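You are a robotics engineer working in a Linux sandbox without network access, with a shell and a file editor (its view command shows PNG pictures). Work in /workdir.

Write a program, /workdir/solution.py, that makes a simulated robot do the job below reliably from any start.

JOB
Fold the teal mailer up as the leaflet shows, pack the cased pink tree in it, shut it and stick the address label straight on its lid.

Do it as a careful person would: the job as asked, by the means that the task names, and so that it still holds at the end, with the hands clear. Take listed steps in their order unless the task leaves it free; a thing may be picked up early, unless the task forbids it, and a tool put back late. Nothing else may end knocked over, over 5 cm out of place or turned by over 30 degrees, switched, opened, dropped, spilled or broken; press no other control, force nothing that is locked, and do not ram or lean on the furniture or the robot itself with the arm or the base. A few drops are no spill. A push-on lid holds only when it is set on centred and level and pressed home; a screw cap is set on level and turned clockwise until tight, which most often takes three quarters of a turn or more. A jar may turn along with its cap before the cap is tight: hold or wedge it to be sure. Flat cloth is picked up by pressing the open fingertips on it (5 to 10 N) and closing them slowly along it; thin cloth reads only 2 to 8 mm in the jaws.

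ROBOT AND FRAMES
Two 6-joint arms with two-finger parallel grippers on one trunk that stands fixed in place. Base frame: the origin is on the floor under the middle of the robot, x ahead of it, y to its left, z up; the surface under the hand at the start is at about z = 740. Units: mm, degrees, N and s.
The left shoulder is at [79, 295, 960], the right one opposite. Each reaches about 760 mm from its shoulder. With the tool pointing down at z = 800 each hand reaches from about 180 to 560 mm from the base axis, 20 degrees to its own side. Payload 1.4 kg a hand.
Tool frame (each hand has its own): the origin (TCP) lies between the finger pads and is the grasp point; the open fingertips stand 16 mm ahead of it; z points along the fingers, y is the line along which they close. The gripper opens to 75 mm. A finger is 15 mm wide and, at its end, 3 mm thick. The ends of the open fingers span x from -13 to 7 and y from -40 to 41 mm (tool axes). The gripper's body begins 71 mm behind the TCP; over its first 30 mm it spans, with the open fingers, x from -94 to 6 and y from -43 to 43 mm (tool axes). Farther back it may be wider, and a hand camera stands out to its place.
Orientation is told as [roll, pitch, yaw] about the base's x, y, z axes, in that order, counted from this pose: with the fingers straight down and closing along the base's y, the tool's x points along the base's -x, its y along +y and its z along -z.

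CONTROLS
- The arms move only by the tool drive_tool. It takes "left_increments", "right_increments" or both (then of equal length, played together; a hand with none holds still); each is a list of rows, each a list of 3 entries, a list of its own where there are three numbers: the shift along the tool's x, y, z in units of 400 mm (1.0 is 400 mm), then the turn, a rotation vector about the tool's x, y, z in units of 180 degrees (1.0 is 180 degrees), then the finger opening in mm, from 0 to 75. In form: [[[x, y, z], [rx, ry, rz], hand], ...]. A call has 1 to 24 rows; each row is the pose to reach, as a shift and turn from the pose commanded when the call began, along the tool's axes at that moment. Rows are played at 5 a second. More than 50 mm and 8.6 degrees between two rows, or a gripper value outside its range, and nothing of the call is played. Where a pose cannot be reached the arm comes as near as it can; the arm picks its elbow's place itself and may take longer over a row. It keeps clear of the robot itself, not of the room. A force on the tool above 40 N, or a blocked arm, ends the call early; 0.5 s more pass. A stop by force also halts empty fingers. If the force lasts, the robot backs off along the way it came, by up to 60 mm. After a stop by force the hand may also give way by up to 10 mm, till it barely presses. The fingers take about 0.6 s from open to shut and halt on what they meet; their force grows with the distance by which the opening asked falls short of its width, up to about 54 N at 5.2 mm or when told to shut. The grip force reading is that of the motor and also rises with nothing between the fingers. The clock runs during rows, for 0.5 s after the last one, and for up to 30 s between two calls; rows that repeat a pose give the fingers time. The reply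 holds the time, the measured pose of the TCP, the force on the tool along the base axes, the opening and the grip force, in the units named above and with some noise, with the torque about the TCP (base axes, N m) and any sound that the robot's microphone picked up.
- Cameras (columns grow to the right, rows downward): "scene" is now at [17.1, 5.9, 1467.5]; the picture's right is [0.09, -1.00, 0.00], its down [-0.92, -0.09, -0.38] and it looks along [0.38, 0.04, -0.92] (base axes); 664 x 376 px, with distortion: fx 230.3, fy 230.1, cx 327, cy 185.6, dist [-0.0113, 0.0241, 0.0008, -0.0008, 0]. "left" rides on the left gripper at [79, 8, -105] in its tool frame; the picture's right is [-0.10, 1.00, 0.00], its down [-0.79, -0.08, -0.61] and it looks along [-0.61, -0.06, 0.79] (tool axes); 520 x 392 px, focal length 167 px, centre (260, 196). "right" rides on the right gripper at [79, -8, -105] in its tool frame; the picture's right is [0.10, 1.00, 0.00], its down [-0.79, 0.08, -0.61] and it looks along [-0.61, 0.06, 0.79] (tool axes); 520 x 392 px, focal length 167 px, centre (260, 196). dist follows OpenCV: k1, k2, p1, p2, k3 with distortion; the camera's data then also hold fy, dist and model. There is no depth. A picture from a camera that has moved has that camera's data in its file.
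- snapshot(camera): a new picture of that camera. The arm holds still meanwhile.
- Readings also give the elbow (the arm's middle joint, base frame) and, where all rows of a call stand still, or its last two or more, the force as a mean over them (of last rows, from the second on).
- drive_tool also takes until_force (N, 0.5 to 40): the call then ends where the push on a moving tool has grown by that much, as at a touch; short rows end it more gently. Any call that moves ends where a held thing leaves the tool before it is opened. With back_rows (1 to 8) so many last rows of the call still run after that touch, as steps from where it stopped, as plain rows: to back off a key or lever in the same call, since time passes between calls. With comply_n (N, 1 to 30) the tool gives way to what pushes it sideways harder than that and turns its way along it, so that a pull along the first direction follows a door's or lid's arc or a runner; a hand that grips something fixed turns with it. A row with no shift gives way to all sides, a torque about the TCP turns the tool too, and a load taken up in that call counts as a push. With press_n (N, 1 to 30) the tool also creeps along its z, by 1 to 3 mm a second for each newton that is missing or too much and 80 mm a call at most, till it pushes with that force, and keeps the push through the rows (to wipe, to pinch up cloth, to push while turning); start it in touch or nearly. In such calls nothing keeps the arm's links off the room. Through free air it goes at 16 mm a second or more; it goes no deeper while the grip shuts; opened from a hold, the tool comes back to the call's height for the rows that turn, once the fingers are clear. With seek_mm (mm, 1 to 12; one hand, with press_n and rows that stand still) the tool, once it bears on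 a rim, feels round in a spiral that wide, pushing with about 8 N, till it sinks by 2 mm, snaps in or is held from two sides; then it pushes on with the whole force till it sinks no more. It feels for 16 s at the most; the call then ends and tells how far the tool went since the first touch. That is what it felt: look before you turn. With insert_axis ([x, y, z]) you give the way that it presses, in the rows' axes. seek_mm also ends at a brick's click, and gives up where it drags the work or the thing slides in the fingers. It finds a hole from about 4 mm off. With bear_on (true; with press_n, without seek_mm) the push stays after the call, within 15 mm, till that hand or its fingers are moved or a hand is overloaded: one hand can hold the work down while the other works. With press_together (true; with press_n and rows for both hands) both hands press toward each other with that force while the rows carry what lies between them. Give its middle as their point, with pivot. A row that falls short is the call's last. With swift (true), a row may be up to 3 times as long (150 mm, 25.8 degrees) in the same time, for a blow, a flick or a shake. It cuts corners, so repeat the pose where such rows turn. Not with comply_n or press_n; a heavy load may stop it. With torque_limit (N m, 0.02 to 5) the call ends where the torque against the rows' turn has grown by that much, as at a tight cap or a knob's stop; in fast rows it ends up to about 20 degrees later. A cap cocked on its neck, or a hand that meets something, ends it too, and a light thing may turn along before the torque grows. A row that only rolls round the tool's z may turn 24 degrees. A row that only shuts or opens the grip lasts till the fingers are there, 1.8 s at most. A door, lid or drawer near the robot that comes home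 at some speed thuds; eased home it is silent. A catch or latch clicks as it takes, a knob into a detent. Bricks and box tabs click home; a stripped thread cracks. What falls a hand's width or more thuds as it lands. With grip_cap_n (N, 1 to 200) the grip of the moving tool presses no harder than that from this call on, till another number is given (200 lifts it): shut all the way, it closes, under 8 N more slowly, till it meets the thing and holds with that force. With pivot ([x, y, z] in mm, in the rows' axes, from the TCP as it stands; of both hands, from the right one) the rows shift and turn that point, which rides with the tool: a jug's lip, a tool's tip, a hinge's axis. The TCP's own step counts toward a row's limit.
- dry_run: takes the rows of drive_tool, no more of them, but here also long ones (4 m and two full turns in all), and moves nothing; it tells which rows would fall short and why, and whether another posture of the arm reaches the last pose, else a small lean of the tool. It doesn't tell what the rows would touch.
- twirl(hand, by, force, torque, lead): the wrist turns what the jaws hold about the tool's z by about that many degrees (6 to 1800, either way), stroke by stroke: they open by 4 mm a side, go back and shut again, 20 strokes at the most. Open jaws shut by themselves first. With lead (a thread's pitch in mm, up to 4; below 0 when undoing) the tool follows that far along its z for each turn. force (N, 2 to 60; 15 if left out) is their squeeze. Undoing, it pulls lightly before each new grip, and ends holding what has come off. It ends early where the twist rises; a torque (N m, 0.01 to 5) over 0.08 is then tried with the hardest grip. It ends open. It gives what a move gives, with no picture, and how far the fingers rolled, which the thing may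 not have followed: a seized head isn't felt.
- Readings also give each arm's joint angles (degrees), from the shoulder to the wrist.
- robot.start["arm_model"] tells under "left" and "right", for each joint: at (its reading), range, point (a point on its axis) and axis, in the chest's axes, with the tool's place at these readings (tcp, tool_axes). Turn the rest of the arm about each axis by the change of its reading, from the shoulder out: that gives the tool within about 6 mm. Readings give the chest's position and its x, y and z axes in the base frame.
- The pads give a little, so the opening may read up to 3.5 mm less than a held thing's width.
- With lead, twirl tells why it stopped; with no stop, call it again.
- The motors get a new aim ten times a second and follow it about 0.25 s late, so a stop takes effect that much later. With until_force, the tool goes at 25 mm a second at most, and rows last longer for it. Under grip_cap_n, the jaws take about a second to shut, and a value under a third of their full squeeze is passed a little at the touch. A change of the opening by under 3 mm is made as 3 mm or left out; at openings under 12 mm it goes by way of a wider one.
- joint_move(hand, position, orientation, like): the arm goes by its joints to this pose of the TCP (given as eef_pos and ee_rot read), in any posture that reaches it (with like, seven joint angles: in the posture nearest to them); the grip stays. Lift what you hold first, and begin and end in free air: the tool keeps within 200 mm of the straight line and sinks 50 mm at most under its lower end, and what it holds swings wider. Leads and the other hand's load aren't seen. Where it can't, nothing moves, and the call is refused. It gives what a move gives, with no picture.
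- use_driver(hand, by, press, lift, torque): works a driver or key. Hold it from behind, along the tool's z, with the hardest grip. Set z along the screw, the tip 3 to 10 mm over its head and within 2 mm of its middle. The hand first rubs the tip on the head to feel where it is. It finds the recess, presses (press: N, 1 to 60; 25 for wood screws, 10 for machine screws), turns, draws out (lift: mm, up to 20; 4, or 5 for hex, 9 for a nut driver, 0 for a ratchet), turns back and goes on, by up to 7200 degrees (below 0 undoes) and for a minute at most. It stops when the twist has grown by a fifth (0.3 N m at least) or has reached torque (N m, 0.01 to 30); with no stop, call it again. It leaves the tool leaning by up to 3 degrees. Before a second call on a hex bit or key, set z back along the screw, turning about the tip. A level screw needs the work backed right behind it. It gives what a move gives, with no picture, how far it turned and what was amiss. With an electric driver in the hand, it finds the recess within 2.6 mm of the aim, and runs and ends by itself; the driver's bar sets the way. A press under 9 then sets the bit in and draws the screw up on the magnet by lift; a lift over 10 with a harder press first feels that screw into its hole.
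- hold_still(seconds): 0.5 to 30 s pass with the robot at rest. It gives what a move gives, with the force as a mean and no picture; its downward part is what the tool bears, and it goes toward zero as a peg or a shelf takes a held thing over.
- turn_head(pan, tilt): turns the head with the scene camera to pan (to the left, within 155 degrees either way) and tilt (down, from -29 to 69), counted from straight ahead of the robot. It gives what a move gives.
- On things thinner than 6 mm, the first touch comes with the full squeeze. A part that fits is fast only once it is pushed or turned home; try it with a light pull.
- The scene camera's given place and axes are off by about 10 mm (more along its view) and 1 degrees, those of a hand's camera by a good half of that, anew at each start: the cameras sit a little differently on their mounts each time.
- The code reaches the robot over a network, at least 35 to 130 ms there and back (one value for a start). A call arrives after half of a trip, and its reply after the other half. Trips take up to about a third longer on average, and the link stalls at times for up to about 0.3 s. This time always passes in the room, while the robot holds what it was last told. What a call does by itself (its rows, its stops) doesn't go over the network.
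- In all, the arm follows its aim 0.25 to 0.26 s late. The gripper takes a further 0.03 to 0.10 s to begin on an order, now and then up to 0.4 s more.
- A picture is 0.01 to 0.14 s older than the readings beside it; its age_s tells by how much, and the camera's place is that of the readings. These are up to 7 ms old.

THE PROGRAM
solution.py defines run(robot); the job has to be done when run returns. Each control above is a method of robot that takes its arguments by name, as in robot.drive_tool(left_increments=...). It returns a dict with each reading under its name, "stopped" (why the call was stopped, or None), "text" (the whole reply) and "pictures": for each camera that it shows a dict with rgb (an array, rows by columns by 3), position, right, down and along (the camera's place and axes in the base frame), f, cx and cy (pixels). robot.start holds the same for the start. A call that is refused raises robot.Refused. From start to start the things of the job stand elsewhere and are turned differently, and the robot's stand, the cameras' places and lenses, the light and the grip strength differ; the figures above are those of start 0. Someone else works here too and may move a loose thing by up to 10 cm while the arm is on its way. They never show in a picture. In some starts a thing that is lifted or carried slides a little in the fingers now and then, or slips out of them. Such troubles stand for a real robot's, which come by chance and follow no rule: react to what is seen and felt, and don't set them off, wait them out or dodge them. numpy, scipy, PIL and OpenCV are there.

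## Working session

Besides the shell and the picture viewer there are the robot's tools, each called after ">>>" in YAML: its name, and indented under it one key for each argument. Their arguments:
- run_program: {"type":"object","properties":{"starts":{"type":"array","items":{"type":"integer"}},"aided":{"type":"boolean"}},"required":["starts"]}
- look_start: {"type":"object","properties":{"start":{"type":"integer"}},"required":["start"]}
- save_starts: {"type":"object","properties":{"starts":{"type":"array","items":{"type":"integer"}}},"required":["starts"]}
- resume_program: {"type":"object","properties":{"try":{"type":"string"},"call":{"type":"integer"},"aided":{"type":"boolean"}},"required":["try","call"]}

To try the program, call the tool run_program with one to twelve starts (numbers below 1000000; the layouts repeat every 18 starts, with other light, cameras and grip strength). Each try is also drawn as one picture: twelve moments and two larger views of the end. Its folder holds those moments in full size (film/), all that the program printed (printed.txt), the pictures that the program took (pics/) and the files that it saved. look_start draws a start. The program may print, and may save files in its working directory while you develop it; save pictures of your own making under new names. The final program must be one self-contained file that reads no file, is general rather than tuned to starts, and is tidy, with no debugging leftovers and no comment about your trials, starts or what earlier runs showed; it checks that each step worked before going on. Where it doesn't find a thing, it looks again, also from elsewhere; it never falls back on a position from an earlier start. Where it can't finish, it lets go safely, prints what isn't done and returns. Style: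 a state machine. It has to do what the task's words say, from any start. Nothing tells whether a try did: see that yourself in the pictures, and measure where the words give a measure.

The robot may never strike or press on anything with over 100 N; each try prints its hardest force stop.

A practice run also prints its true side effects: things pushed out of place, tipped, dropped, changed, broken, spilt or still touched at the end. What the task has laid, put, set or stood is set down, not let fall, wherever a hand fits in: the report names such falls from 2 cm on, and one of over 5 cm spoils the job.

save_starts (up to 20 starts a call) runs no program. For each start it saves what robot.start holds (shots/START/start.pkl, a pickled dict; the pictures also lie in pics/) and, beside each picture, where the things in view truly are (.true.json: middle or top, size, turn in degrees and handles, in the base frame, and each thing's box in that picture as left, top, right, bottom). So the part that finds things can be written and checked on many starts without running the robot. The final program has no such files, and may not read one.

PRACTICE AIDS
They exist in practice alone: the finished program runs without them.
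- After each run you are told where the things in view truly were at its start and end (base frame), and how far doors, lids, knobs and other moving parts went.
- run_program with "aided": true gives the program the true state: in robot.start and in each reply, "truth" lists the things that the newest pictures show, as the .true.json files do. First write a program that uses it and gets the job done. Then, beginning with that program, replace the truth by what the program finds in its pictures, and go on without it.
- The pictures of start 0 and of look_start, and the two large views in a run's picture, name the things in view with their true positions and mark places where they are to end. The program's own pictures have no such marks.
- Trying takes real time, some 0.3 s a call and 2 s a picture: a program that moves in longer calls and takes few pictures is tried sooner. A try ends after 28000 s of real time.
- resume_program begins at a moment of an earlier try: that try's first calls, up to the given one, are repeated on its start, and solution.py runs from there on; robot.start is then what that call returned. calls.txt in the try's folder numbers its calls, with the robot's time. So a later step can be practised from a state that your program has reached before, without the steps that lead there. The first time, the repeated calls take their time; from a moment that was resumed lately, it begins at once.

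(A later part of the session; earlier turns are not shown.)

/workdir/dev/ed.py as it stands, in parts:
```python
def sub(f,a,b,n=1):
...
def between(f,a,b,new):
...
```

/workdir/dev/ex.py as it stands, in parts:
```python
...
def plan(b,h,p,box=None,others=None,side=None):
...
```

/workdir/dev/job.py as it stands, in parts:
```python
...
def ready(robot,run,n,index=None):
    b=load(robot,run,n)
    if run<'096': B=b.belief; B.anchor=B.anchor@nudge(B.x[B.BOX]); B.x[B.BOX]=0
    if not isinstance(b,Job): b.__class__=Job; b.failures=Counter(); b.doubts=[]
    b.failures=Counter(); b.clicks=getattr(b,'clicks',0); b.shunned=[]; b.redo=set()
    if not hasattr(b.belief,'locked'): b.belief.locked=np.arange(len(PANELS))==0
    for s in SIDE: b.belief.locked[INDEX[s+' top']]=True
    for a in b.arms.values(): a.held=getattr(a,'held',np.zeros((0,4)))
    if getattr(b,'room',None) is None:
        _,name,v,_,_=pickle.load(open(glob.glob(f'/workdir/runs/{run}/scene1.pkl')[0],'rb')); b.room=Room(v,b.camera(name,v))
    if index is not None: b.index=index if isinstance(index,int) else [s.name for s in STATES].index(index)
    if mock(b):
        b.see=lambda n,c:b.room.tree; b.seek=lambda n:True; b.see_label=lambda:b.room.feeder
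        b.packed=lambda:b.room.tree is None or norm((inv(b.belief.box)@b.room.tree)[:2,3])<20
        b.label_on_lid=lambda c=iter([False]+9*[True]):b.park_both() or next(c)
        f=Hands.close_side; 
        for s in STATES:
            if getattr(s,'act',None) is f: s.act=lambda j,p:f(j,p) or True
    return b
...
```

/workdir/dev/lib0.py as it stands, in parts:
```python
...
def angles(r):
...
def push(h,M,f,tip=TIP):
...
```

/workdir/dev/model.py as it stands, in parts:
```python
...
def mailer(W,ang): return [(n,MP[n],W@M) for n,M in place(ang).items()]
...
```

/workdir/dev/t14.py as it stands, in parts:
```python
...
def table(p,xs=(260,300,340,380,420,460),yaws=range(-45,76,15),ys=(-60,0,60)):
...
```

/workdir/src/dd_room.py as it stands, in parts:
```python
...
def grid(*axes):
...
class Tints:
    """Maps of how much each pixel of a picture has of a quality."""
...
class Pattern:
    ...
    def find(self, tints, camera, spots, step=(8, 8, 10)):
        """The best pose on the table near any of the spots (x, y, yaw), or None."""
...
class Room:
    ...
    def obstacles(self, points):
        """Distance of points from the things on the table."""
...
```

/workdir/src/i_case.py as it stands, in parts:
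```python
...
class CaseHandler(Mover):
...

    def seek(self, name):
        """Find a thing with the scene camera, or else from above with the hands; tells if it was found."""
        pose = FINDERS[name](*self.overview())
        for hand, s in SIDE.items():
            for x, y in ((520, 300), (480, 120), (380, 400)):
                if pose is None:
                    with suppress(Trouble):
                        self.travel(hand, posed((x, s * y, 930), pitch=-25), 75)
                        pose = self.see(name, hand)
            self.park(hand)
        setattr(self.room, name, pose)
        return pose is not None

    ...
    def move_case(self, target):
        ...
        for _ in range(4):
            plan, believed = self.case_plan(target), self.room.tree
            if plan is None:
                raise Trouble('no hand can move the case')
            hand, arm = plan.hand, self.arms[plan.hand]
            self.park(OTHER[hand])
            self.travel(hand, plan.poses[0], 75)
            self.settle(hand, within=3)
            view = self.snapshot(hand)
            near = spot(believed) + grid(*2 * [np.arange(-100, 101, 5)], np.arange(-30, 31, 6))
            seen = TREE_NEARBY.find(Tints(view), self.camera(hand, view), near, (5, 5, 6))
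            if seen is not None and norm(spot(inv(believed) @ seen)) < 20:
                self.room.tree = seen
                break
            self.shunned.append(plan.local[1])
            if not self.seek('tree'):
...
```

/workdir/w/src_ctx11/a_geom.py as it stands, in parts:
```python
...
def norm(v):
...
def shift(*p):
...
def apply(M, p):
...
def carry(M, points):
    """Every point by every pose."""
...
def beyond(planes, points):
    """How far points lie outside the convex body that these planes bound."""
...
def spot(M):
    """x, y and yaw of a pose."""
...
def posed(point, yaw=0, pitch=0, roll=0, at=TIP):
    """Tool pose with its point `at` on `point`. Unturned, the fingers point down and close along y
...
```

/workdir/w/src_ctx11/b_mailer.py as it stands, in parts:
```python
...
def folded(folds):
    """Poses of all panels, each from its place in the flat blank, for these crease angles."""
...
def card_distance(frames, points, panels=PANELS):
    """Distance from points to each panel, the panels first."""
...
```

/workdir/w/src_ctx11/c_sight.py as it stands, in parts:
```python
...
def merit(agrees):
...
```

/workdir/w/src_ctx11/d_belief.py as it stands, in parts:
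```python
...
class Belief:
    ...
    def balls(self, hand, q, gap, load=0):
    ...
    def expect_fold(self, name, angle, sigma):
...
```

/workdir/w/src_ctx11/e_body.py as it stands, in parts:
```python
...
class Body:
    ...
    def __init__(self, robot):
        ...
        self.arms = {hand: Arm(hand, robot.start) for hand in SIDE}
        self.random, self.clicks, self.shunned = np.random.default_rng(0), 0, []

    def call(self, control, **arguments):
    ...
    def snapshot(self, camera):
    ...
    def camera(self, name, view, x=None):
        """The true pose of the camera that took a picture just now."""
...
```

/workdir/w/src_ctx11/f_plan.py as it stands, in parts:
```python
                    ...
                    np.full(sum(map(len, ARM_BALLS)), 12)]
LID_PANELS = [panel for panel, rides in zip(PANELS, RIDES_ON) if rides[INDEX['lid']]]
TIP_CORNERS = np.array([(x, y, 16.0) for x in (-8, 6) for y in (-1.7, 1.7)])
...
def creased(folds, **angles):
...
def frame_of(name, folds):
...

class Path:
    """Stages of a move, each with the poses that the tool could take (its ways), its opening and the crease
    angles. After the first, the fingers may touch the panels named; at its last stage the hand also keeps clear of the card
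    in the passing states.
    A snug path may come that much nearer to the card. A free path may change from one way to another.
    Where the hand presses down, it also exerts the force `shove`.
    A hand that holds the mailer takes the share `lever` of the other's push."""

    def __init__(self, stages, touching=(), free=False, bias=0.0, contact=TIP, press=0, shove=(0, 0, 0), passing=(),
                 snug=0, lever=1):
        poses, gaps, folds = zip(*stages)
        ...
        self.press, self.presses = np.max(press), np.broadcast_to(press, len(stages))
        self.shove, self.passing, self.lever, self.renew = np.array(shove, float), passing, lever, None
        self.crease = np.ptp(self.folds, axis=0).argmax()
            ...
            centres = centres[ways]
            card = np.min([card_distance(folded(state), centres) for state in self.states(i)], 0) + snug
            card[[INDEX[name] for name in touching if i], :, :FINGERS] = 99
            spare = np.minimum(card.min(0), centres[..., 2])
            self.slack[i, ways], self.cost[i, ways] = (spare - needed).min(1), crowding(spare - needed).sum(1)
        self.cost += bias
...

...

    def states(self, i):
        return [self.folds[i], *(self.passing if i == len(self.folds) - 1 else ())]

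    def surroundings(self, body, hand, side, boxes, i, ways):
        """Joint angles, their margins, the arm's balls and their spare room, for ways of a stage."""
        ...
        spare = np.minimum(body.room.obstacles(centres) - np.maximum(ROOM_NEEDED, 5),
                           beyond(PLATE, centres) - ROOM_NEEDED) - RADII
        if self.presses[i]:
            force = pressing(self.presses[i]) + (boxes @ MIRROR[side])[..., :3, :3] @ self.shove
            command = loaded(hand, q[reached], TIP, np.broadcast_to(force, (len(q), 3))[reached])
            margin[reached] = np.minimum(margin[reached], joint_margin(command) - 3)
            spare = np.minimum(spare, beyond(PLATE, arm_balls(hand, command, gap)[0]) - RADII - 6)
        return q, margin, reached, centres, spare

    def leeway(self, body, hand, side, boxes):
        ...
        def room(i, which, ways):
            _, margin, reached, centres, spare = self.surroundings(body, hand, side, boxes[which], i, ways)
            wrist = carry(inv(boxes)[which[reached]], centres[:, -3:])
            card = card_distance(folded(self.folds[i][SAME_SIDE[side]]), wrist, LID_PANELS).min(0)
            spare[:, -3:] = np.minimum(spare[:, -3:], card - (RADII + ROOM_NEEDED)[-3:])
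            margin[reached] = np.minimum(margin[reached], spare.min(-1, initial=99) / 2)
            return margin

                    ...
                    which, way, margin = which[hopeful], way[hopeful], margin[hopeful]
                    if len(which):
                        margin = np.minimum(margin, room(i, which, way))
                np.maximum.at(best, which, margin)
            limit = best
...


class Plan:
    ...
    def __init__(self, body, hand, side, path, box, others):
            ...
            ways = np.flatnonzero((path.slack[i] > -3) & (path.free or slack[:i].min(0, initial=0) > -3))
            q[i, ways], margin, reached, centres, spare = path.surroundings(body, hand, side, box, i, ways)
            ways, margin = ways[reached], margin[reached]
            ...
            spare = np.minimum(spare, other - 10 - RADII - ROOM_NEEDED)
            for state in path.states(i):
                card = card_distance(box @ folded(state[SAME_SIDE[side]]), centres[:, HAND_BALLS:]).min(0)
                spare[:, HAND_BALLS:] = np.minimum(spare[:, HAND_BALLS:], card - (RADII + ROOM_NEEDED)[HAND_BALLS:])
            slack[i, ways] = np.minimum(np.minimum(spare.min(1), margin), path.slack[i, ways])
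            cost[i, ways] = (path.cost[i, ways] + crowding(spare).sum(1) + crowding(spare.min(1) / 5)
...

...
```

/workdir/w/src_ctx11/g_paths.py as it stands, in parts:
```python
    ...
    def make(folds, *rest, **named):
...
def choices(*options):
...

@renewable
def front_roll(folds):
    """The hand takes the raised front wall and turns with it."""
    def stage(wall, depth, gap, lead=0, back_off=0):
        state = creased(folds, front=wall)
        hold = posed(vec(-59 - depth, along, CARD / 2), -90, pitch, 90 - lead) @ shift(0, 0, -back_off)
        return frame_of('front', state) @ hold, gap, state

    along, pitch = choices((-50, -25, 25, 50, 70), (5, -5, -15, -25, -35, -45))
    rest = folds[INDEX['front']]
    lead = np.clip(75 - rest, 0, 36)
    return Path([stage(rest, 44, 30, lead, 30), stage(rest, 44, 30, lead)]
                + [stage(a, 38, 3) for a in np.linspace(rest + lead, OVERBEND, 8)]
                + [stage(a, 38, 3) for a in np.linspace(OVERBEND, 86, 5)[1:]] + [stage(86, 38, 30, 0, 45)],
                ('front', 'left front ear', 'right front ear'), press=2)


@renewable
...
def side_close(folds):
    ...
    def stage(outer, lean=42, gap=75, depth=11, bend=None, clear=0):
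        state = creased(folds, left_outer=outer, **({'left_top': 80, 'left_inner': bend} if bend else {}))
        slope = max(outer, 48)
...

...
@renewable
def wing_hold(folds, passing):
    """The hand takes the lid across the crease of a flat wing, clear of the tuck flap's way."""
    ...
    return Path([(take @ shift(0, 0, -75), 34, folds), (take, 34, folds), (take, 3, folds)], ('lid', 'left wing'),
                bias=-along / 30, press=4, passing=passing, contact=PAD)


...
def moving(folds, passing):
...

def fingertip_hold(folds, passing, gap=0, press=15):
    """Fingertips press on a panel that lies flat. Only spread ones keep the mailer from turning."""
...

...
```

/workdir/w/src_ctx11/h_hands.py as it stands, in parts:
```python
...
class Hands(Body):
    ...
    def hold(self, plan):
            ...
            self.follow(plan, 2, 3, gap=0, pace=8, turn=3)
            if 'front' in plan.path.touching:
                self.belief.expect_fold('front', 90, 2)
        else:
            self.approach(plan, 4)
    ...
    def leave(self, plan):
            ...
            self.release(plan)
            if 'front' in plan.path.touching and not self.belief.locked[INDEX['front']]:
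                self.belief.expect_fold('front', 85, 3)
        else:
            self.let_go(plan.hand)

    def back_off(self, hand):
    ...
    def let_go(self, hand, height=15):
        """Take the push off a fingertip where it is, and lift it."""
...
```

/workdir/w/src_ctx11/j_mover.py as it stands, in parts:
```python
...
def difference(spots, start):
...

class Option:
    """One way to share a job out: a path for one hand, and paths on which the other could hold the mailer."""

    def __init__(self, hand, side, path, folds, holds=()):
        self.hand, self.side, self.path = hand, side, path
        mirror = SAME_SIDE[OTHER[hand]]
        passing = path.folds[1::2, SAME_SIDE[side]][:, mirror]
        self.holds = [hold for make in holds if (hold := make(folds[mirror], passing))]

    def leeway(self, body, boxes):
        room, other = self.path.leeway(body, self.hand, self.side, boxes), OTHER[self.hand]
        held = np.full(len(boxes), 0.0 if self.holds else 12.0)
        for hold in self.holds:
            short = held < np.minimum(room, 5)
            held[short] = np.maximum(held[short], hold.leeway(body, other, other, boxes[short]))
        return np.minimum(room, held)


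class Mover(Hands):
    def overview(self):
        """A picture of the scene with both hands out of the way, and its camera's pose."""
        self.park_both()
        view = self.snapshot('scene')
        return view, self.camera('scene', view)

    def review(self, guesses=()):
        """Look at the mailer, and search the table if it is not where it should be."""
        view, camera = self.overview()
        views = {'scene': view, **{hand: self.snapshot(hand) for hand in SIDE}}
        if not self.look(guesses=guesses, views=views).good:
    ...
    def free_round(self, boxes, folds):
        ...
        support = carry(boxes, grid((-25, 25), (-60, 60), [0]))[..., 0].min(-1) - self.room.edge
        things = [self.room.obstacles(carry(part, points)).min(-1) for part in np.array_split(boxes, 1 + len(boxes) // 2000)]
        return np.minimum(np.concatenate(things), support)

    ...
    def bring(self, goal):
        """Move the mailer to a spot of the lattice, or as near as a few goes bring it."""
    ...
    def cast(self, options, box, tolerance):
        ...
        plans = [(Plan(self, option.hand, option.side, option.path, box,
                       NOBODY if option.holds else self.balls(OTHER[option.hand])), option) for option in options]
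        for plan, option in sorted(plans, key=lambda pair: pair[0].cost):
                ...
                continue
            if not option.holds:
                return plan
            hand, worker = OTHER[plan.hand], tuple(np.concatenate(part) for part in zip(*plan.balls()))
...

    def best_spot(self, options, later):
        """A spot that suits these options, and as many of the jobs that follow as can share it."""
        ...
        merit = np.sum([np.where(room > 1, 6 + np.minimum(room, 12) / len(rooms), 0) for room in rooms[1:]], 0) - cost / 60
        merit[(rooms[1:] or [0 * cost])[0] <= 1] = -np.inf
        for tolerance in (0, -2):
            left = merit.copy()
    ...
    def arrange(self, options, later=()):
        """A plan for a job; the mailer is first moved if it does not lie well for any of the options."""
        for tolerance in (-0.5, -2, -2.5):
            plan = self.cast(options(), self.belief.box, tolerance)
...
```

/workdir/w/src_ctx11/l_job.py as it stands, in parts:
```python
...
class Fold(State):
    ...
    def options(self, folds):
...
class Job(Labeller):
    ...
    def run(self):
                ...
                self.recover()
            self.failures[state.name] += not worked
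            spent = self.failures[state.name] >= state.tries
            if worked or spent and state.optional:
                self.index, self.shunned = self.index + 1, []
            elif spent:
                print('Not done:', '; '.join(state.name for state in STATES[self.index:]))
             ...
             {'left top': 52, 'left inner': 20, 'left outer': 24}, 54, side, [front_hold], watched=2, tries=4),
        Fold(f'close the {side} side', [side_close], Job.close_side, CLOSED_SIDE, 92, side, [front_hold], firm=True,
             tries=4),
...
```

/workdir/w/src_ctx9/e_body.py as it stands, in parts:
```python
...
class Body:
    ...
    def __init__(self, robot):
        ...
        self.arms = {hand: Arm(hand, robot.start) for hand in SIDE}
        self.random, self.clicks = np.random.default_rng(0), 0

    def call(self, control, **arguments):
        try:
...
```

```bash
cd /workdir/dev; cat ed.py mk.py mall.sh ms.py; cat h.py; cat t59.py
```

```text
def sub(f,a,b,n=1):
    p=f'/workdir/src/{f}.py'; s=open(p).read()
    assert s.count(a)>=1,(f,a)
    if n==1: assert s.count(a)==1,(f,a,s.count(a))
    open(p,'w').write(s.replace(a,b))
def between(f,a,b,new):
    p=f'/workdir/src/{f}.py'; s=open(p).read(); i=s.index(a); j=s.index(b,i) if b else len(s)
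    open(p,'w').write(s[:i]+new+s[j:])
"python3 mk.py RUN N INDEX [stop]: the job on the mock robot from a checkpoint"
from job import *
a=sys.argv; os.makedirs('/tmp/mock',exist_ok=True); os.chdir('/tmp/mock')
resume(Mock(),a[1],int(a[2]),int(a[3]) if len(a)>3 else None,a[4] if len(a)>4 else None)
#!/bin/bash
export OMP_NUM_THREADS=1 OPENBLAS_NUM_THREADS=1
# the job on the mock robot for the calibrated layouts
cd /workdir/dev
for L in "$@"; do R=104_start$L; [ -d ../runs/$R ] || R=049_start$L
 nice -n 19 python3 mk.py $R $(ls ../runs/$R/ck*.pkl | grep -o 'ck[0-9]*' | tr -d ck | sort -n | tail -1) 2 > ../w/m$L.txt 2>&1; done
"compact summary of mock outputs"
import sys,re
for L in sys.argv[1:]:
    out=[]; last=None
    for l in open(f'/workdir/w/m{L}.txt'):
        l=re.sub(r'\s+',' ',l.strip())
        m=re.match(r'\d+-\d+ \[(\d+)\] .*?: (\w+)',l)
        if m:
            if m[2]!='True': out.append(f'[{m[1]}]{m[2][0]}')
            elif out and out[-1].startswith('>'): out[-1]+=f'[{m[1]}]'
        elif l.startswith('spot'): out.append('>'+l[5:].split(']')[0].replace('.','').replace('[ ','[')+']')
        elif l.startswith(('use','advance','case to','MOCK clear')): pass
        elif l!=last and l: out.append(l[:70]); last=l
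    print('L'+L,' '.join(out))
"development harness: logging, checkpoints, truth"
import sys,pickle,os,time,glob,copy; sys.path[:0]=['/workdir/src','/workdir/dev']
from e_body import *
import e_body
np.set_printoptions(precision=1,suppress=True,linewidth=220)
class Logged:
    def __init__(s,robot,n=0): s.r=robot; s.n=n; s.start=robot.start; s.Refused=robot.Refused; s.truth={}; s.last=robot.start; s.note(robot.start); s.t0=time.time(); s.fresh=[]
    def note(s,r):
        s.fresh=[t['name'] for t in r.get('truth',[])]+(s.fresh if r.get('pictures') and s.__dict__.get('seen') else []); s.seen=bool(r.get('pictures'))
        for t in r.get('truth',[]): s.truth[t['name']]=t
    def __getattr__(s,k):
        f=getattr(s.r,k)
        def g(**a):
            s.n+=1; r=f(**a); s.note(r)
            if 'time_s' in r: s.last=r
            for l in r['text'].split('\n'):
                if any(w in l for w in('reach','sound','heard','click','thud')): print('  !!',s.n,l[:200])
            if r.get('stopped'): print('  STOP',s.n,r['stopped'])
            return r
        return g
def short(n): return n.replace('teal mailer ','').replace('left ','L').replace('right ','R').replace(' wall','').replace('wall ','').replace(' flap','').replace('lid wing','wing').replace('front ear','fear').replace('back ear','bear')
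def tr(b,tag=''):
    R=b.robot; T=R.truth; B=b.belief
    est={short(p.name):a for p,a in zip(PANELS,B.folds)}
    tru={short(n):(t['now'],n in R.fresh) for n,t in T.items() if 'now' in t}
    if ONLY: print(R.n,tag,'|',*[f"{n} {tru[n][0]:.0f}" for n in ONLY if n in tru],*([] if not (m:=T.get('teal mailer')) else [f"box {m['centre'][0]:.0f} {m['centre'][1]:.0f} {wrap(m['yaw']+90):.0f} t{m['tilt']}"])); return
    s=' '.join(f"{n} {tru[n][0]:.0f}/{a:.0f}" if tru.get(n,(0,0))[1] else f"{n} ?/{a:.0f}" for n,a in est.items() if max(abs(tru[n][0]) if tru.get(n,(0,0))[1] else 0,abs(a))>2.5)
    m=T.get('teal mailer') if 'teal mailer' in R.fresh else None
    print(R.n,tag,'|',s,'|',(f"box {m['centre']} {wrap(m['yaw']+90):.0f} tilt {m['tilt']}" if m else ''),'est',spot(B.box))
def tip(b,h,tag='',at=TIP):
    M=inv(b.belief.box)@b.tool(h); A=inv(b.belief.box)@b.aim(h); r=b.robot.last
    print(b.robot.n,tag,h[0],'tip',apply(M,at),'err',apply(M,at)-apply(A,at),'F',np.array(r.get(h+'_mean force',r[h+'_ft_force'])),'gap',r[h+'_finger_gap'],r[h+'_grasp_force'])
def draw(fit,z=2):
    ims=[]; k=0
    for r in fit.rims:
        im=cv2.resize(r.view.rgb[...,::-1].clip(0,255).astype(np.uint8),None,fx=z,fy=z,interpolation=cv2.INTER_CUBIC)
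        for u,g,l in zip(r.pixels,fit.agrees[k:],r.is_line): cv2.circle(im,tuple(int(v) for v in (u+.5)*z),1 if z>1 else 0,((255,255,255) if l else (0,255,255)) if g else (255,0,255) if l else (0,0,255),-1)
        k+=len(r.panel); ims.append(np.pad(im,((0,392*z-len(im)),(0,0),(0,0))))
    return np.hstack(ims)
_look=Body.look
def look(s,*cameras,guesses=(),views=None):
    R=s.robot
    if not isinstance(R,Logged): return _look(s,*cameras,guesses=guesses,views=views)
    if getattr(R.r,'mock',0) is True: return NoFit()
    views=views or {c:s.snapshot(c) for c in cameras}
    room=s.room; s.robot=s.room=None; pickle.dump((s,None,views,R.truth,R.fresh,list(guesses)),open(f'fit{R.n:03d}.pkl','wb')); s.robot=R; s.room=room
    t=time.process_time(); f=_look(s,guesses=guesses,views=views)
    cv2.imwrite(f'fit{R.n:03d}.jpg',draw(f))
    with open('log.txt','a') as o: print(R.n,'LOOK',*views,f'{f.share:.2f}',f.agrees.sum(),f'{time.process_time()-t:.1f}s',errs(s.belief,R.truth,R.fresh),file=o)
    if f.share<.6: print('   fit',R.n,*views,f'{f.share:.2f}',f.agrees.sum())
    return f
def errs(B,T,fresh,least=3):
    tru={short(n):t['now'] for n,t in T.items() if 'now' in t and n in fresh}
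    return ' '.join(f"{n} {'?' if t is None else round(t)}/{a:.0f}" for p,a in zip(PANELS,B.folds) for n in [short(p.name)] for t in [tru.get(n)] if max(abs(a),abs(t or 0))>least)+' box '+' '.join(f'{v:.0f}' for v in spot(B.box))
VERB=[1]
Body.look=look
def mark(b,tag=''):
    if getattr(b.robot.r,'mock',0) is True: return
    R=b.robot; b.robot=None; pickle.dump(b,open(f'ck{R.n}.pkl','wb')); b.robot=R; print('## mark',R.n,tag,f"t={R.last.get('time_s',0):.0f} real={time.time()-R.t0:.0f}")
def load(robot,run,n):
    f=glob.glob(f'/workdir/runs/{run}/ck{n}.pkl')+glob.glob(f'/workdir/runs/{run}/fit{n:03d}.pkl'); b=pickle.load(open(f[0],'rb'))
    if isinstance(b,tuple): b=b[0]
    b.robot=Logged(robot,n); return b
Arm.contact=TIP
class Refused(Exception): pass
class Mock:
    "perfectly tracking robot without pictures"
    Refused=Refused; mock=True; case=False
    def __init__(s): s.start=pickle.load(open('/workdir/shots/8/start.pkl','rb')); s.t=0; s.rows=[]; s.b=None; s.cmd={h:Arm(h,s.start).command for h in SIDE}; s.gap={h:75 for h in SIDE}
    def reply(s):
        r={'time_s':s.t,'stopped':None,'text':''}
        for h in SIDE:
            M=s.cmd[h]
            if s.b and norm(s.b.arms[h].force)>0: M=forward(h,s.b.arms[h].goal)
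            r.update({h+'_eef_pos':M[:3,3],h+'_ee_rot':Rotation.from_matrix((M@DOWN)[:3,:3]).as_euler('xyz',degrees=True),h+'_finger_gap':max(s.gap[h],50 if s.case else 2.2),h+'_ft_force':[0,0,0],h+'_grasp_force':0})
        return r
    def hold_still(s,seconds): s.t+=seconds; return s.reply()
    def turn_head(s,**k): return s.reply()
    def snapshot(s,camera):
        p=dict(s.start['pictures'][camera])
        if camera in SIDE:
            C=s.cmd[camera]@Arm(camera,s.start).given_mount; p.update(position=C[:3,3],right=C[:3,0],down=C[:3,1],along=C[:3,2])
        return {'pictures':{camera:p},'text':''}
    def drive_tool(s,**k):
        if 'grip_cap_n' in k: s.case=k['grip_cap_n'] in (18,14)
        for h in SIDE:
            R=k.get(h+'_increments')
            if not R: continue
            assert len(R)<=24
            M=np.array([s.cmd[h]@shift(np.array(r[0])*400)@spin(np.array(r[1])*180) for r in R]); q=inverse(h,M)
            c,rad=arm_balls(h,q,np.array([r[2] for r in R])); d=((c@PLATE[:,:3].T+PLATE[:,3]).max(-1)-rad).min()
            if s.b:
                cl=s.b.clearance(h,s.b.arms[h].goal,R[-1][2])
                if cl[1:3].min()<-2 or cl[4]<-8: print('  MOCK clear',h,cl)
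            if joint_margin(q).min()<1.5 or d<3: print('  MOCK limit',h,joint_margin(q).min().round(1),'plate',d.round(1),q[joint_margin(q).argmin()])
            s.cmd[h]=M[-1]; s.gap[h]=R[-1][2]
        s.t+=.2*len(R or k.get('left_increments'))+.5; return s.reply()
class NoFit:
    share=1.;good=True;agrees=np.ones(99,bool);rims=None;change=np.zeros(23);gain=np.zeros((59,23));prior=spread=np.eye(23)
    def support(s,n): return 50,50
_load=load
def load(robot,run,n):
    b=_load(robot,run,n)
    if getattr(robot,'mock',0) is True: robot.b=b; robot.cmd={h:b.arms[h].command for h in SIDE}
    return b
def sol(mod): open('/workdir/solution.py','w').write(f"import sys; sys.path.insert(0,'/workdir/dev')\nfrom {mod} import run\n")
def upgrade(b,cls): b.__class__=cls; return b
def snap(b,tag=''): b.snapshot('scene'); tr(b,tag)
ONLY=[]

_vi=View.__init__
def vi(s,p): _vi(s,p); s.pic=p
View.__init__=vi
View.__getstate__=lambda s:{'pic':s.pic} if hasattr(s,'pic') else s.__dict__
View.__setstate__=lambda s,d:vi(s,d['pic']) if len(d)==1 else s.__dict__.update(d)
from job import *
import sys
def staged(L,n,index,box=(400,20,0)):
  b=ready(Mock(),f'049_start{L}',n,2); b.clear_table()
  f=b.belief.folds
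  for s in STATES[:index]:
    if isinstance(s,Fold): f=creased(f,**s.outcome())
  for p,a in zip(PANELS,f): b.belief.expect_fold(p.name,a,1) if a else 0
  b.belief.expect_box(on_table(*box),1,1); b.index=index
  return b
if __name__=='__main__':
 for L,n in {0:42,3:40,12:38,15:36}.items():
  b=staged(L,n,18); o=STATES[18].options(b.belief.folds)[0]
  free,cost,_=b.routes(); sp=np.flatnonzero((free>8)&(cost<5e3)&(abs(SPOTS[:,2])<=60))
  W=o.path.leeway(b,'right','right',BOXES[sp]); H=o.holds[0].leeway(b,'left','left',BOXES[sp])
  k=(W>1)&(H>1); print(L,spot(b.room.feeder),len(sp),'worker',(W>1).sum(),'holder',(H>1).sum(),'both',k.sum(),'ways',(o.path.slack[0]>=0).sum(),o.path.slack.max())
  for i in sp[k][np.argsort(-np.minimum(W,H)[k])][:40:4]:
    p=Plan(b,'right','right',o.path,BOXES[i],NOBODY); c=b.cast([o],BOXES[i],-30); print('   ',SPOTS[i],W[sp==i],H[sp==i],round(p.slack,1),c and round(c.holder.slack,1))
```

```bash
cd /workdir/runs; grep -h -B1 -A1 -i "click" 10[35]_start*/printed.txt | cut -c1-220 | head -60; ls | tail -30 | tr '\n' ' '
```

```text
  STOP 847 stopped in row 3 (left hand): the held thing left the tool; the commanded pose is now the measured one
  !! 854 heard: click, click
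810-866 [16] close the left side: True | front ?/89 back ?/86 Lfear 90/90 Lbear ?/89 Louter ?/90 Ltop 79/80 Linner ?/100 Rinner 25/26 | box 443 29 -21 est 447 40 -19 209s
--
  use lr 15 [[-90, -4, 10], [-90, -4, 10]] at [453. 168.  29.] 0s
  !! 1034 heard: click, click
1024-1039 [20] press the right side home: True |  | box 450 155 27 est 452 168 28 22s
--
  use ll 18 [[0, -20, -42], [0, -20, 0]] hold front 26 3 at [434. 102.  11.] 0s
  !! 624 heard: click, click
565-636 [16] close the left side: True | front ?/89 back ?/85 Lfear 90/89 Lbear ?/90 Louter 90/90 Ltop 78/80 Linner 101/100 Rbear ?/84 | box 419 116 14 est 427 109 13 270s
--
  use rr 8 [[0, -40, 42], [0, -40, 0]] hold front 26 8 at [406. 219.  41.] 0s
  !! 738 heard: click, click
698-750 [19] close the right side: True | Rfear ?/89 Rbear ?/89 Router ?/89 Rtop ?/80 Rinner ?/100 | box 401 225 42 est 410 219 41 194s
095_start1 095_start2 095_start3 095_start4 095_start5 095_start6 096_start7 097_start7 098_start7 099_start7 100_start7 101_start7 102_start7 103_start0 103_start3 103_start5 103_start7 104_start1 104_start10 104_start13 104_start17 104_start2 104_start4 104_start6 104_start8 104_start9 105_start0 105_start12 105_start3 105_start5 
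```

```bash
cd /workdir/runs; cut -c1-230 105_start12/printed.txt | grep -v "advance\|fit " | head -90
```

```text
0-16 [0] find where the cameras sit: True |  | box 362 139 -15 est 0 0 0 22s
16-45 [1] survey the table: True |  | box 362 139 -15 est 369 133 -16 55s
  case to [605. 460.   0.] [591.0, 465.0, 760.0]
45-66 [2] make room: True |  | box 362 139 -15 est 370 133 -16 34s
  use ll 2 [[0, -1, -2], [0, -1, 47]] at [370. 133. -16.] 0s
  STOP 88 stopped in row 3 (left hand): the held thing left the tool; the commanded pose is now the measured one
66-96 [3] lift the left edge: True | Linner 24/24 | box 362 135 -15 est 368 130 -16 67s
  spot [360. 100.  20.] 60s
  use rr 2 [[0, -10, 3], [0, -10, -47]] at [361. 102.  18.] 138s
  STOP 145 stopped in row 3 (right hand): the held thing left the tool; the commanded pose is now the measured one
96-153 [4] lift the right edge: True | Rinner ?/25 | box 354 108 19 est 360 102 18 203s
  use ll 2 [[-90, -1, 3], [-90, -1, -47]] hold bottom 64 6 at [360. 102.  18.] 5s
153-191 [5] crease the front wall: False | front ?/22 | box 354 109 19 est 360 103 18 116s
  use ll 2 [[-90, -17, 3], [-90, -17, -47]] hold bottom 0 6 at [360. 103.  18.] 6s
  STOP 219 stopped in row 3 (left hand): the held thing left the tool; the commanded pose is now the measured one
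191-230 [5] crease the front wall: True | front ?/42 | box 354 108 19 est 360 102 18 118s
  use ll 16 [[-90, -25, 15], [-90, -25, 4]] at [360. 102.  18.] 0s
230-248 [6] raise the front wall: True | front ?/82 | box 356 100 19 est 361 94 18 67s
  use ll 2 [[-86, -1, -2], [-86, -1, 47]] hold bottom 64 5 at [361.  94.  18.] 8s
248-287 [7] crease the back wall: True | back ?/13 | box 356 100 19 est 362 96 17 111s
  use ll 0 [[-26, -14, -62], [-83, -73, -15]] hold bottom 0 6 at [362.  96.  17.] 55s
287-324 [8] raise the back wall: True | back ?/64 | box 348 98 21 est 355 93 20 190s
  use ll 0 [[-15, 20, -60], [-30, 0, -60]] hold bottom 0 6 at [355.  93.  20.] 13s
324-354 [9] set the back wall: True | back ?/80 | box 338 94 26 est 343 89 25 90s
  use ll 3 [[15, 30, -30], [60, 0, -40]] hold bottom 64 6 at [343.  89.  25.] 5s
354-383 [10] fold in the left back ear: True | back ?/74 Lbear 75/77 Linner 24/18 | box 338 94 26 est 343 87 25 89s
  spot [420. 140. -20.] 31s
  use ll 3 [[120, 30, -20], [90, 30, 0]] hold bottom 64 6 at [418. 138. -20.] 98s
383-429 [11] fold in the left front ear: True | front ?/77 Lfear 76/77 Linner 24/22 Lwing ?/4 | box 412 145 -19 est 419 139 -21 175s
  use rr 2 [[0, 20, 40], [-15, -20, 50]] hold bottom 64 6 at [419. 139. -21.] 5s
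429-460 [12] fold in the right back ear: True | Rbear ?/79 | box 412 145 -19 est 418 138 -21 83s
  use rr 3 [[150, 10, -30], [150, -40, -50]] hold bottom 64 6 at [418. 138. -21.] 5s
460-494 [13] fold in the right front ear: True | Rfear ?/76 | box 412 145 -19 est 419 138 -21 110s
  use rr 3 [[-15, 40, 50], [-15, 40, 50]] hold front 26 4 at [419. 138. -21.] 10s
  STOP 504 stopped in row 2 (left hand): the force on the tool passed its limit at 40 N (the readings are from after the stop); the commanded pose is now the measured one
494-504 [14] straighten the back wall: TROUBLE | front 90/90 back 71/72 Rfear 76/77 Rbear 76/79 Rinner 25/25 | box 411 143 -19 est 419 138 -21 39s
straighten the back wall: a move ended early: stopped in row 2 (left hand): the force on the tool passed its limit at 40 N (the readings are from after the stop); the commanded pose is now the measured one
  spot [440. 100.  10.] 2s
  use ll 2 [[0, -22, -58], [0, -22, 2]] hold front 26 2 at [441. 103.  10.] 35s
511-565 [15] crease the top of the left side: True | front ?/80 Louter ?/23 Ltop 56/52 Linner 13/21 | box 428 110 12 est 434 102 11 231s
  use ll 18 [[0, -20, -42], [0, -20, 0]] hold front 26 3 at [434. 102.  11.] 0s
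  !! 624 heard: click, click
565-636 [16] close the left side: True | front ?/89 back ?/85 Lfear 90/89 Lbear ?/90 Louter 90/90 Ltop 78/80 Linner 101/100 Rbear ?/84 | box 419 116 14 est 427 109 13 270s
636-636 [17] press the left side home: True |  | box 419 116 14 est 427 109 13 0s
  spot [400. 220.  40.] 4s
  use rr 2 [[0, -28, 58], [0, -28, -2]] hold front 26 1 at [406. 216.  40.] 42s
636-698 [18] crease the top of the right side: True | Lbear 90/90 Rfear ?/83 Rbear ?/74 Router ?/26 Rtop ?/67 Rinner ?/6 | box 398 224 43 est 406 219 41 237s
  use rr 8 [[0, -40, 42], [0, -40, 0]] hold front 26 8 at [406. 219.  41.] 0s
  !! 738 heard: click, click
698-750 [19] close the right side: True | Rfear ?/89 Rbear ?/89 Router ?/89 Rtop ?/80 Rinner ?/100 | box 401 225 42 est 410 219 41 194s
750-750 [20] press the right side home: True |  | box 401 225 42 est 410 219 41 0s
  spot [320. -40.  20.] 6s
  use ll 3 [[-90, -20, 0], [-90, -20, 0]] at [325. -46.  20.] 52s
  case to [325. -46. 110.] [319.0, -37.0, 763.0]
750-794 [21] pack the tree: True | Rtop 81/80 | box 321 -40 21 est 324 -46 20 97s
  use ll 3 [[-75, -40, -40], [-75, -40, -30]] hold lid 34 2 at [324. -46.  20.] 2s
794-832 [22] bend the tuck flap: True | tuck ?/70 | box 312 -44 23 est 315 -48 21 108s
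  use ll 3 [[30, 40, -40], [30, -10, -60]] hold tuck 30 6 at [315. -48.  21.] 2s
832-869 [23] bend the left wing: True | Lwing ?/87 | box 310 -45 24 est 315 -52 22 104s
  use rr 0 [[0, -10, 60], [-30, -10, 60]] hold tuck 30 6 at [315. -52.  22.] 2s
869-905 [24] bend the right wing: True | Rwing 89/87 | box 310 -45 23 est 313 -49 22 97s
  spot [360. -20.  20.] 3s
905-924 [25] line the mailer up: True |  | box 355 -12 21 est 359 -19 20 44s
  use ll 4 [[-90, -40, -23], [-90, -40, 3]] at [359. -19.  20.] 0s
924-953 [26] shut the lid: True | back ?/91 lid ?/91 tuck ?/89 Router 90/89 Rinner 98/100 | box 357 -13 22 est 362 -20 20 62s
953-985 [27] lay the label on the lid: True |  | box 357 -12 21 est 361 -18 19 90s
985-1011 [28] press the label down: True | Rfear 90/90 | est 360 -19 19 34s
The mailer is folded, packed, shut and labelled.
```

```bash
cd /workdir; cp -r src w/src_ctx12a; cd dev; cat > e1.py <<'EOF'
from ed import *
# ---- Sweep
sub('f_plan','''class Path:
    """Stages of a move, each with the poses that the tool could take (its ways), its opening and the crease
    angles. After the first, the fingers may touch the panels named; at its last stage the hand also keeps clear of the card
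    in the passing states.
    A snug path may come that much nearer to the card. A free path may change from one way to another.
    Where the hand presses down, it also exerts the force `shove`.
    A hand that holds the mailer takes the share `lever` of the other's push."""

    def __init__(self, stages, touching=(), free=False, bias=0.0, contact=TIP, press=0, shove=(0, 0, 0), passing=(),
                 snug=0, lever=1):''','''class Sweep:
    """The rims of the panels that move as the creases go through some states, at every moment of the way."""

    CELL, MARGIN = 4.0, 16

    def __init__(self, states):
        self.moves = RIDES_ON @ np.ptp(states, axis=0) > 0
        way, chosen = np.r_[0, np.cumsum(abs(np.diff(states, axis=0)).max(1))], self.moves[RIM_PANEL]
        moments = vec(*[np.interp(np.arange(0, way[-1] + 1.5, 1.5), way, angles) for angles in states.T])
        self.points = np.array([apply(folded(folds)[RIM_PANEL[chosen]], RIM[chosen] + (0, 0, CARD / 2))
                                for folds in moments])
        self.low = self.points.min((0, 1), initial=0) - self.CELL * self.MARGIN

    @cached_property
    def field(self):
        cells = np.rint((self.points.reshape(-1, 3) - self.low) / self.CELL).astype(int)
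        empty = np.ones(cells.max(0) + self.MARGIN + 1, bool)
        empty[tuple(cells.T)] = False
        return (self.CELL * ndimage.distance_transform_edt(empty) - CARD / 2).astype(np.float32)

    def distance(self, points):
        cells = np.moveaxis((points - self.low) / self.CELL, -1, 0)
        return ndimage.map_coordinates(self.field, cells, order=1, mode='nearest')


class Path:
    """Stages of a move, each with the poses that the tool could take (its ways), its opening and the crease
    angles. After the first, the fingers may touch the panels named. A snug path may come that much nearer to the
    card. A free path may change from one way to another. Where the hand presses down, it also exerts the force
    `shove`. A hand that holds the mailer keeps clear, at its last stage, of the sweep that the other hand causes,
    and takes the share `lever` of that hand's push."""

    def __init__(self, stages, touching=(), free=False, bias=0.0, contact=TIP, press=0, shove=(0, 0, 0), sweep=None,
                 snug=0, lever=1):''')
sub('f_plan','self.shove, self.passing, self.lever, self.renew = np.array(shove, float), passing, lever, None','self.shove, self.sweep, self.lever, self.renew = np.array(shove, float), sweep, lever, None')
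sub('f_plan','''            card = np.min([card_distance(folded(state), centres) for state in self.states(i)], 0) + snug
''','''            card = card_distance(folded(folds), centres) + snug
''')
sub('f_plan','''            spare = np.minimum(card.min(0), centres[..., 2])
''','''            spare = np.minimum(card.min(0), np.minimum(centres[..., 2], self.off_sweep(i, centres)))
''')
sub('f_plan','''    def states(self, i):
        return [self.folds[i], *(self.passing if i == len(self.folds) - 1 else ())]
''','''    def off_sweep(self, i, points):
        return self.sweep.distance(points) if self.sweep and i == len(self.folds) - 1 else 99
''')
sub('f_plan','''                           beyond(PLATE, centres) - ROOM_NEEDED) - RADII
''','''                           beyond(PLATE, centres) - ROOM_NEEDED) - RADII
        local = carry(np.broadcast_to(MIRROR[side] @ inv(boxes), (len(q), 4, 4))[reached], centres[:, HAND_BALLS:])
        spare[:, HAND_BALLS:] = np.minimum(spare[:, HAND_BALLS:], self.off_sweep(i, local) - ARM_ROOM)
''')
sub('f_plan','''        return q, margin, reached, centres, spare
''','''        return q, margin, reached, centres, local, spare
''')
sub('f_plan','''            _, margin, reached, centres, spare = self.surroundings(body, hand, side, boxes[which], i, ways)
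            wrist = carry(inv(boxes)[which[reached]], centres[:, -3:])
            card = card_distance(folded(self.folds[i][SAME_SIDE[side]]), wrist, LID_PANELS).min(0)
            spare[:, -3:] = np.minimum(spare[:, -3:], card - (RADII + ROOM_NEEDED)[-3:])
''','''            _, margin, reached, _, arm, spare = self.surroundings(body, hand, side, boxes[which], i, ways)
            card = card_distance(folded(self.folds[i]), arm[:, -3:], LID_PANELS).min(0)
            spare[:, -3:] = np.minimum(spare[:, -3:], card - ARM_ROOM[-3:])
''')
sub('f_plan','''                    if len(which):
                        margin = np.minimum(margin, room(i, which, way))
''','''                    for first in range(0, len(which), 5000):
                        part = slice(first, first + 5000)
                        margin[part] = np.minimum(margin[part], room(i, which[part], way[part]))
''')
sub('f_plan','''            q[i, ways], margin, reached, centres, spare = path.surroundings(body, hand, side, box, i, ways)''','''            q[i, ways], margin, reached, centres, arm, spare = path.surroundings(body, hand, side, box, i, ways)''')
sub('f_plan','''            for state in path.states(i):
                card = card_distance(box @ folded(state[SAME_SIDE[side]]), centres[:, HAND_BALLS:]).min(0)
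                spare[:, HAND_BALLS:] = np.minimum(spare[:, HAND_BALLS:], card - (RADII + ROOM_NEEDED)[HAND_BALLS:])
''','''            card = card_distance(folded(path.folds[i]), arm).min(0)
            spare[:, HAND_BALLS:] = np.minimum(spare[:, HAND_BALLS:], card - ARM_ROOM)
''')
sub('f_plan','''LID_PANELS =''','''ARM_ROOM = (RADII + ROOM_NEEDED)[HAND_BALLS:]
LID_PANELS =''')
sub('g_paths','passing=passing','sweep=sweep',0)
sub('g_paths','(folds, passing)','(folds, sweep)',0)
sub('g_paths','passing=()','sweep=None',0)
sub('g_paths','(folds, passing, gap=0','(folds, sweep, gap=0')
sub('g_paths','''def moving(folds, sweep):
    return RIDES_ON @ np.ptp(np.vstack([folds, passing]), axis=0) > 0


''','')
sub('g_paths','moving(folds, sweep)','sweep.moves',0)
sub('g_paths','''def fingertip_hold(''','''@renewable
def ear_hold(folds, sweep):
    """The hand takes a back ear from above and sets it on the bottom, which brings the back wall upright."""
    flip, pitch = choices((1, -1), np.arange(-64, 65, 8))
    upright = creased(folds, back=90)
    take, keep = (frame_of('left back ear', state) @ posed(vec(90, 118, CARD / 2), -90 * flip, pitch, -90 * flip)
                  for state in (folds, upright))
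    return Path([(take @ shift(0, 0, -45), 26, folds), (take, 26, folds), (keep, 3, upright)],
                ['left back ear', 'left front ear'], press=9, sweep=sweep, contact=PAD)


def side_hold(folds, sweep):
    """A side only closes over ears that lie level, so a back wall that leans out has to be held up."""
    return (ear_hold if folds[INDEX['back']] < 74 else front_hold)(folds, sweep)


def fingertip_hold(''')
sub('g_paths','''        state = creased(folds, left_outer=outer, **({'left_top': 80, 'left_inner': bend} if bend else {}))''','''        state = creased(folds, back=88, left_outer=outer, **({'left_top': 80, 'left_inner': bend} if bend else {}))''')
# ---- Option
between('j_mover','class Option:','class Mover','''class Option:
    """One way to share a job out: a path for one hand, and makers of paths on which the other could hold the mailer."""

    def __init__(self, hand, side, path, folds, holds=()):
        self.hand, self.side, self.path, self.needs_hold = hand, side, path, bool(holds)
        self.mirror, self.folds, self.makers = SAME_SIDE[OTHER[hand]], folds, holds
        self.sweep = Sweep(path.folds[:, SAME_SIDE[side]][:, self.mirror])

    @cached_property
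    def holds(self):
        return [hold for make in self.makers if (hold := make(self.folds[self.mirror], self.sweep))]

    def headroom(self, body, boxes):
        """How far the moving card stays from the plate and the things on the table."""
        points = carry(boxes @ MIRROR[OTHER[self.hand]], self.sweep.points[::-8, ::6].reshape(-1, 3))
        return np.minimum(beyond(PLATE, points), body.room.obstacles(points)).min(-1, initial=99) - 5

    def leeway(self, body, boxes):
        room, other = self.path.leeway(body, self.hand, self.side, boxes), OTHER[self.hand]
        for i in np.flatnonzero(room > 0):
            room[i] = min(room[i], self.headroom(body, boxes[i]))
        held = np.full(len(boxes), 0.0 if self.needs_hold else 12.0)
        for hold in self.holds:
            short = held < np.minimum(room, 5)
            held[short] = np.maximum(held[short], hold.leeway(body, other, other, boxes[short]))
        return np.minimum(room, held)


''')
sub('j_mover','''                       NOBODY if option.holds else self.balls(OTHER[option.hand])), option) for option in options]''','''                       NOBODY if option.needs_hold else self.balls(OTHER[option.hand])), option)
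                 for option in options if option.headroom(self, box) >= tolerance]''')
sub('j_mover','''            if not option.holds:
                return plan''','''            if not option.needs_hold:
                return plan''')
sub('j_mover','''        things = [self.room.obstacles(carry(part, points)).min(-1) for part in np.array_split(boxes, 1 + len(boxes) // 2000)]
''','''        parts = (carry(part, points) for part in np.array_split(boxes, 1 + len(boxes) // 1000))
        things = [np.minimum(self.room.obstacles(part), beyond(PLATE, part)).min(-1) for part in parts]
''')
# ---- ladder
sub('j_mover','''    def best_spot(self, options, later):''','''    def ill_luck(self, spots):
        """How often the present job has failed at about these spots."""
        return sum(np.exp(-(norm(difference(spots, bad) * EFFORT) / 60) ** 2) for bad in self.mishaps)

    def best_spot(self, options, later):''')
sub('j_mover','''        merit[(rooms[1:] or [0 * cost])[0] <= 1] = -np.inf
''','''        merit -= 20 * self.ill_luck(SPOTS)
        merit[(rooms[1:] or [0 * cost])[0] <= 1] = -np.inf
''')
sub('j_mover','''        """A plan for a job; the mailer is first moved if it does not lie well for any of the options."""
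''','''        """A plan for a job; the mailer is first moved if it does not lie well for any of the options,
        or if the job keeps failing where it lies."""
        if self.ill_luck(spot(self.belief.box)) > 1.5:
            self.bring(self.best_spot(options(), later))
''')
sub('e_body','''        self.random, self.clicks, self.shunned = np.random.default_rng(0), 0, []
''','''        self.random, self.clicks = np.random.default_rng(0), 0
        self.shunned, self.mishaps = [], []   # poses of a hand and spots of the mailer with which the present job failed
''')
sub('l_job','''                self.index, self.shunned = self.index + 1, []
''','''                self.index, self.shunned, self.mishaps = self.index + 1, [], []
''')
sub('l_job','''            self.failures[state.name] += not worked
''','''            if not worked:
                self.failures[state.name] += 1
                self.mishaps.append(spot(self.belief.box))
''')
# ---- holds that bend a wall
sub('h_hands','''            if 'front' in plan.path.touching:
                self.belief.expect_fold('front', 90, 2)
''','''            self.expect_wall(plan, -1, 2)
''')
sub('h_hands','''            if 'front' in plan.path.touching and not self.belief.locked[INDEX['front']]:
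                self.belief.expect_fold('front', 85, 3)
        else:
            self.let_go(plan.hand)
''','''            self.expect_wall(plan, 0, 5)
        else:
            self.let_go(plan.hand)

    def expect_wall(self, plan, stage, sigma):
        """A wall that a hold brings upright stands as at a stage of it."""
        wall = plan.path.crease
        if not self.belief.locked[wall]:
            self.belief.expect_fold(PANELS[wall].name, plan.path.folds[stage, wall], sigma)
''')
sub('l_job',"side, [front_hold], firm=True,","side, [side_hold], firm=True,")
# ---- the case finder as a method
sub('i_case','''    def seek(self, name):''','''    def see_case(self, hand, believed):
        """The case's pose, from a hand that is over it, or None."""
        view = self.snapshot(hand)
        near = spot(believed) + grid(*2 * [np.arange(-100, 101, 5)], np.arange(-30, 31, 6))
        return TREE_NEARBY.find(Tints(view), self.camera(hand, view), near, (5, 5, 6))

    def seek(self, name):''')
sub('i_case','''            view = self.snapshot(hand)
            near = spot(believed) + grid(*2 * [np.arange(-100, 101, 5)], np.arange(-30, 31, 6))
            seen = TREE_NEARBY.find(Tints(view), self.camera(hand, view), near, (5, 5, 6))
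''','''            seen = self.see_case(hand, believed)
''')
EOF
python3 e1.py && sed -i "s/b.see=lambda n,c:b.room.tree;/b.see=lambda n,c:b.room.tree; b.see_case=lambda h,P:P;/; s/b.shunned=\[\]; b.redo=set()/b.shunned=[]; b.mishaps=[]; b.redo=set()/" job.py && grep -n "passing" ../src/*.py; python3 -c "import job"
```

```text
(no output)
```

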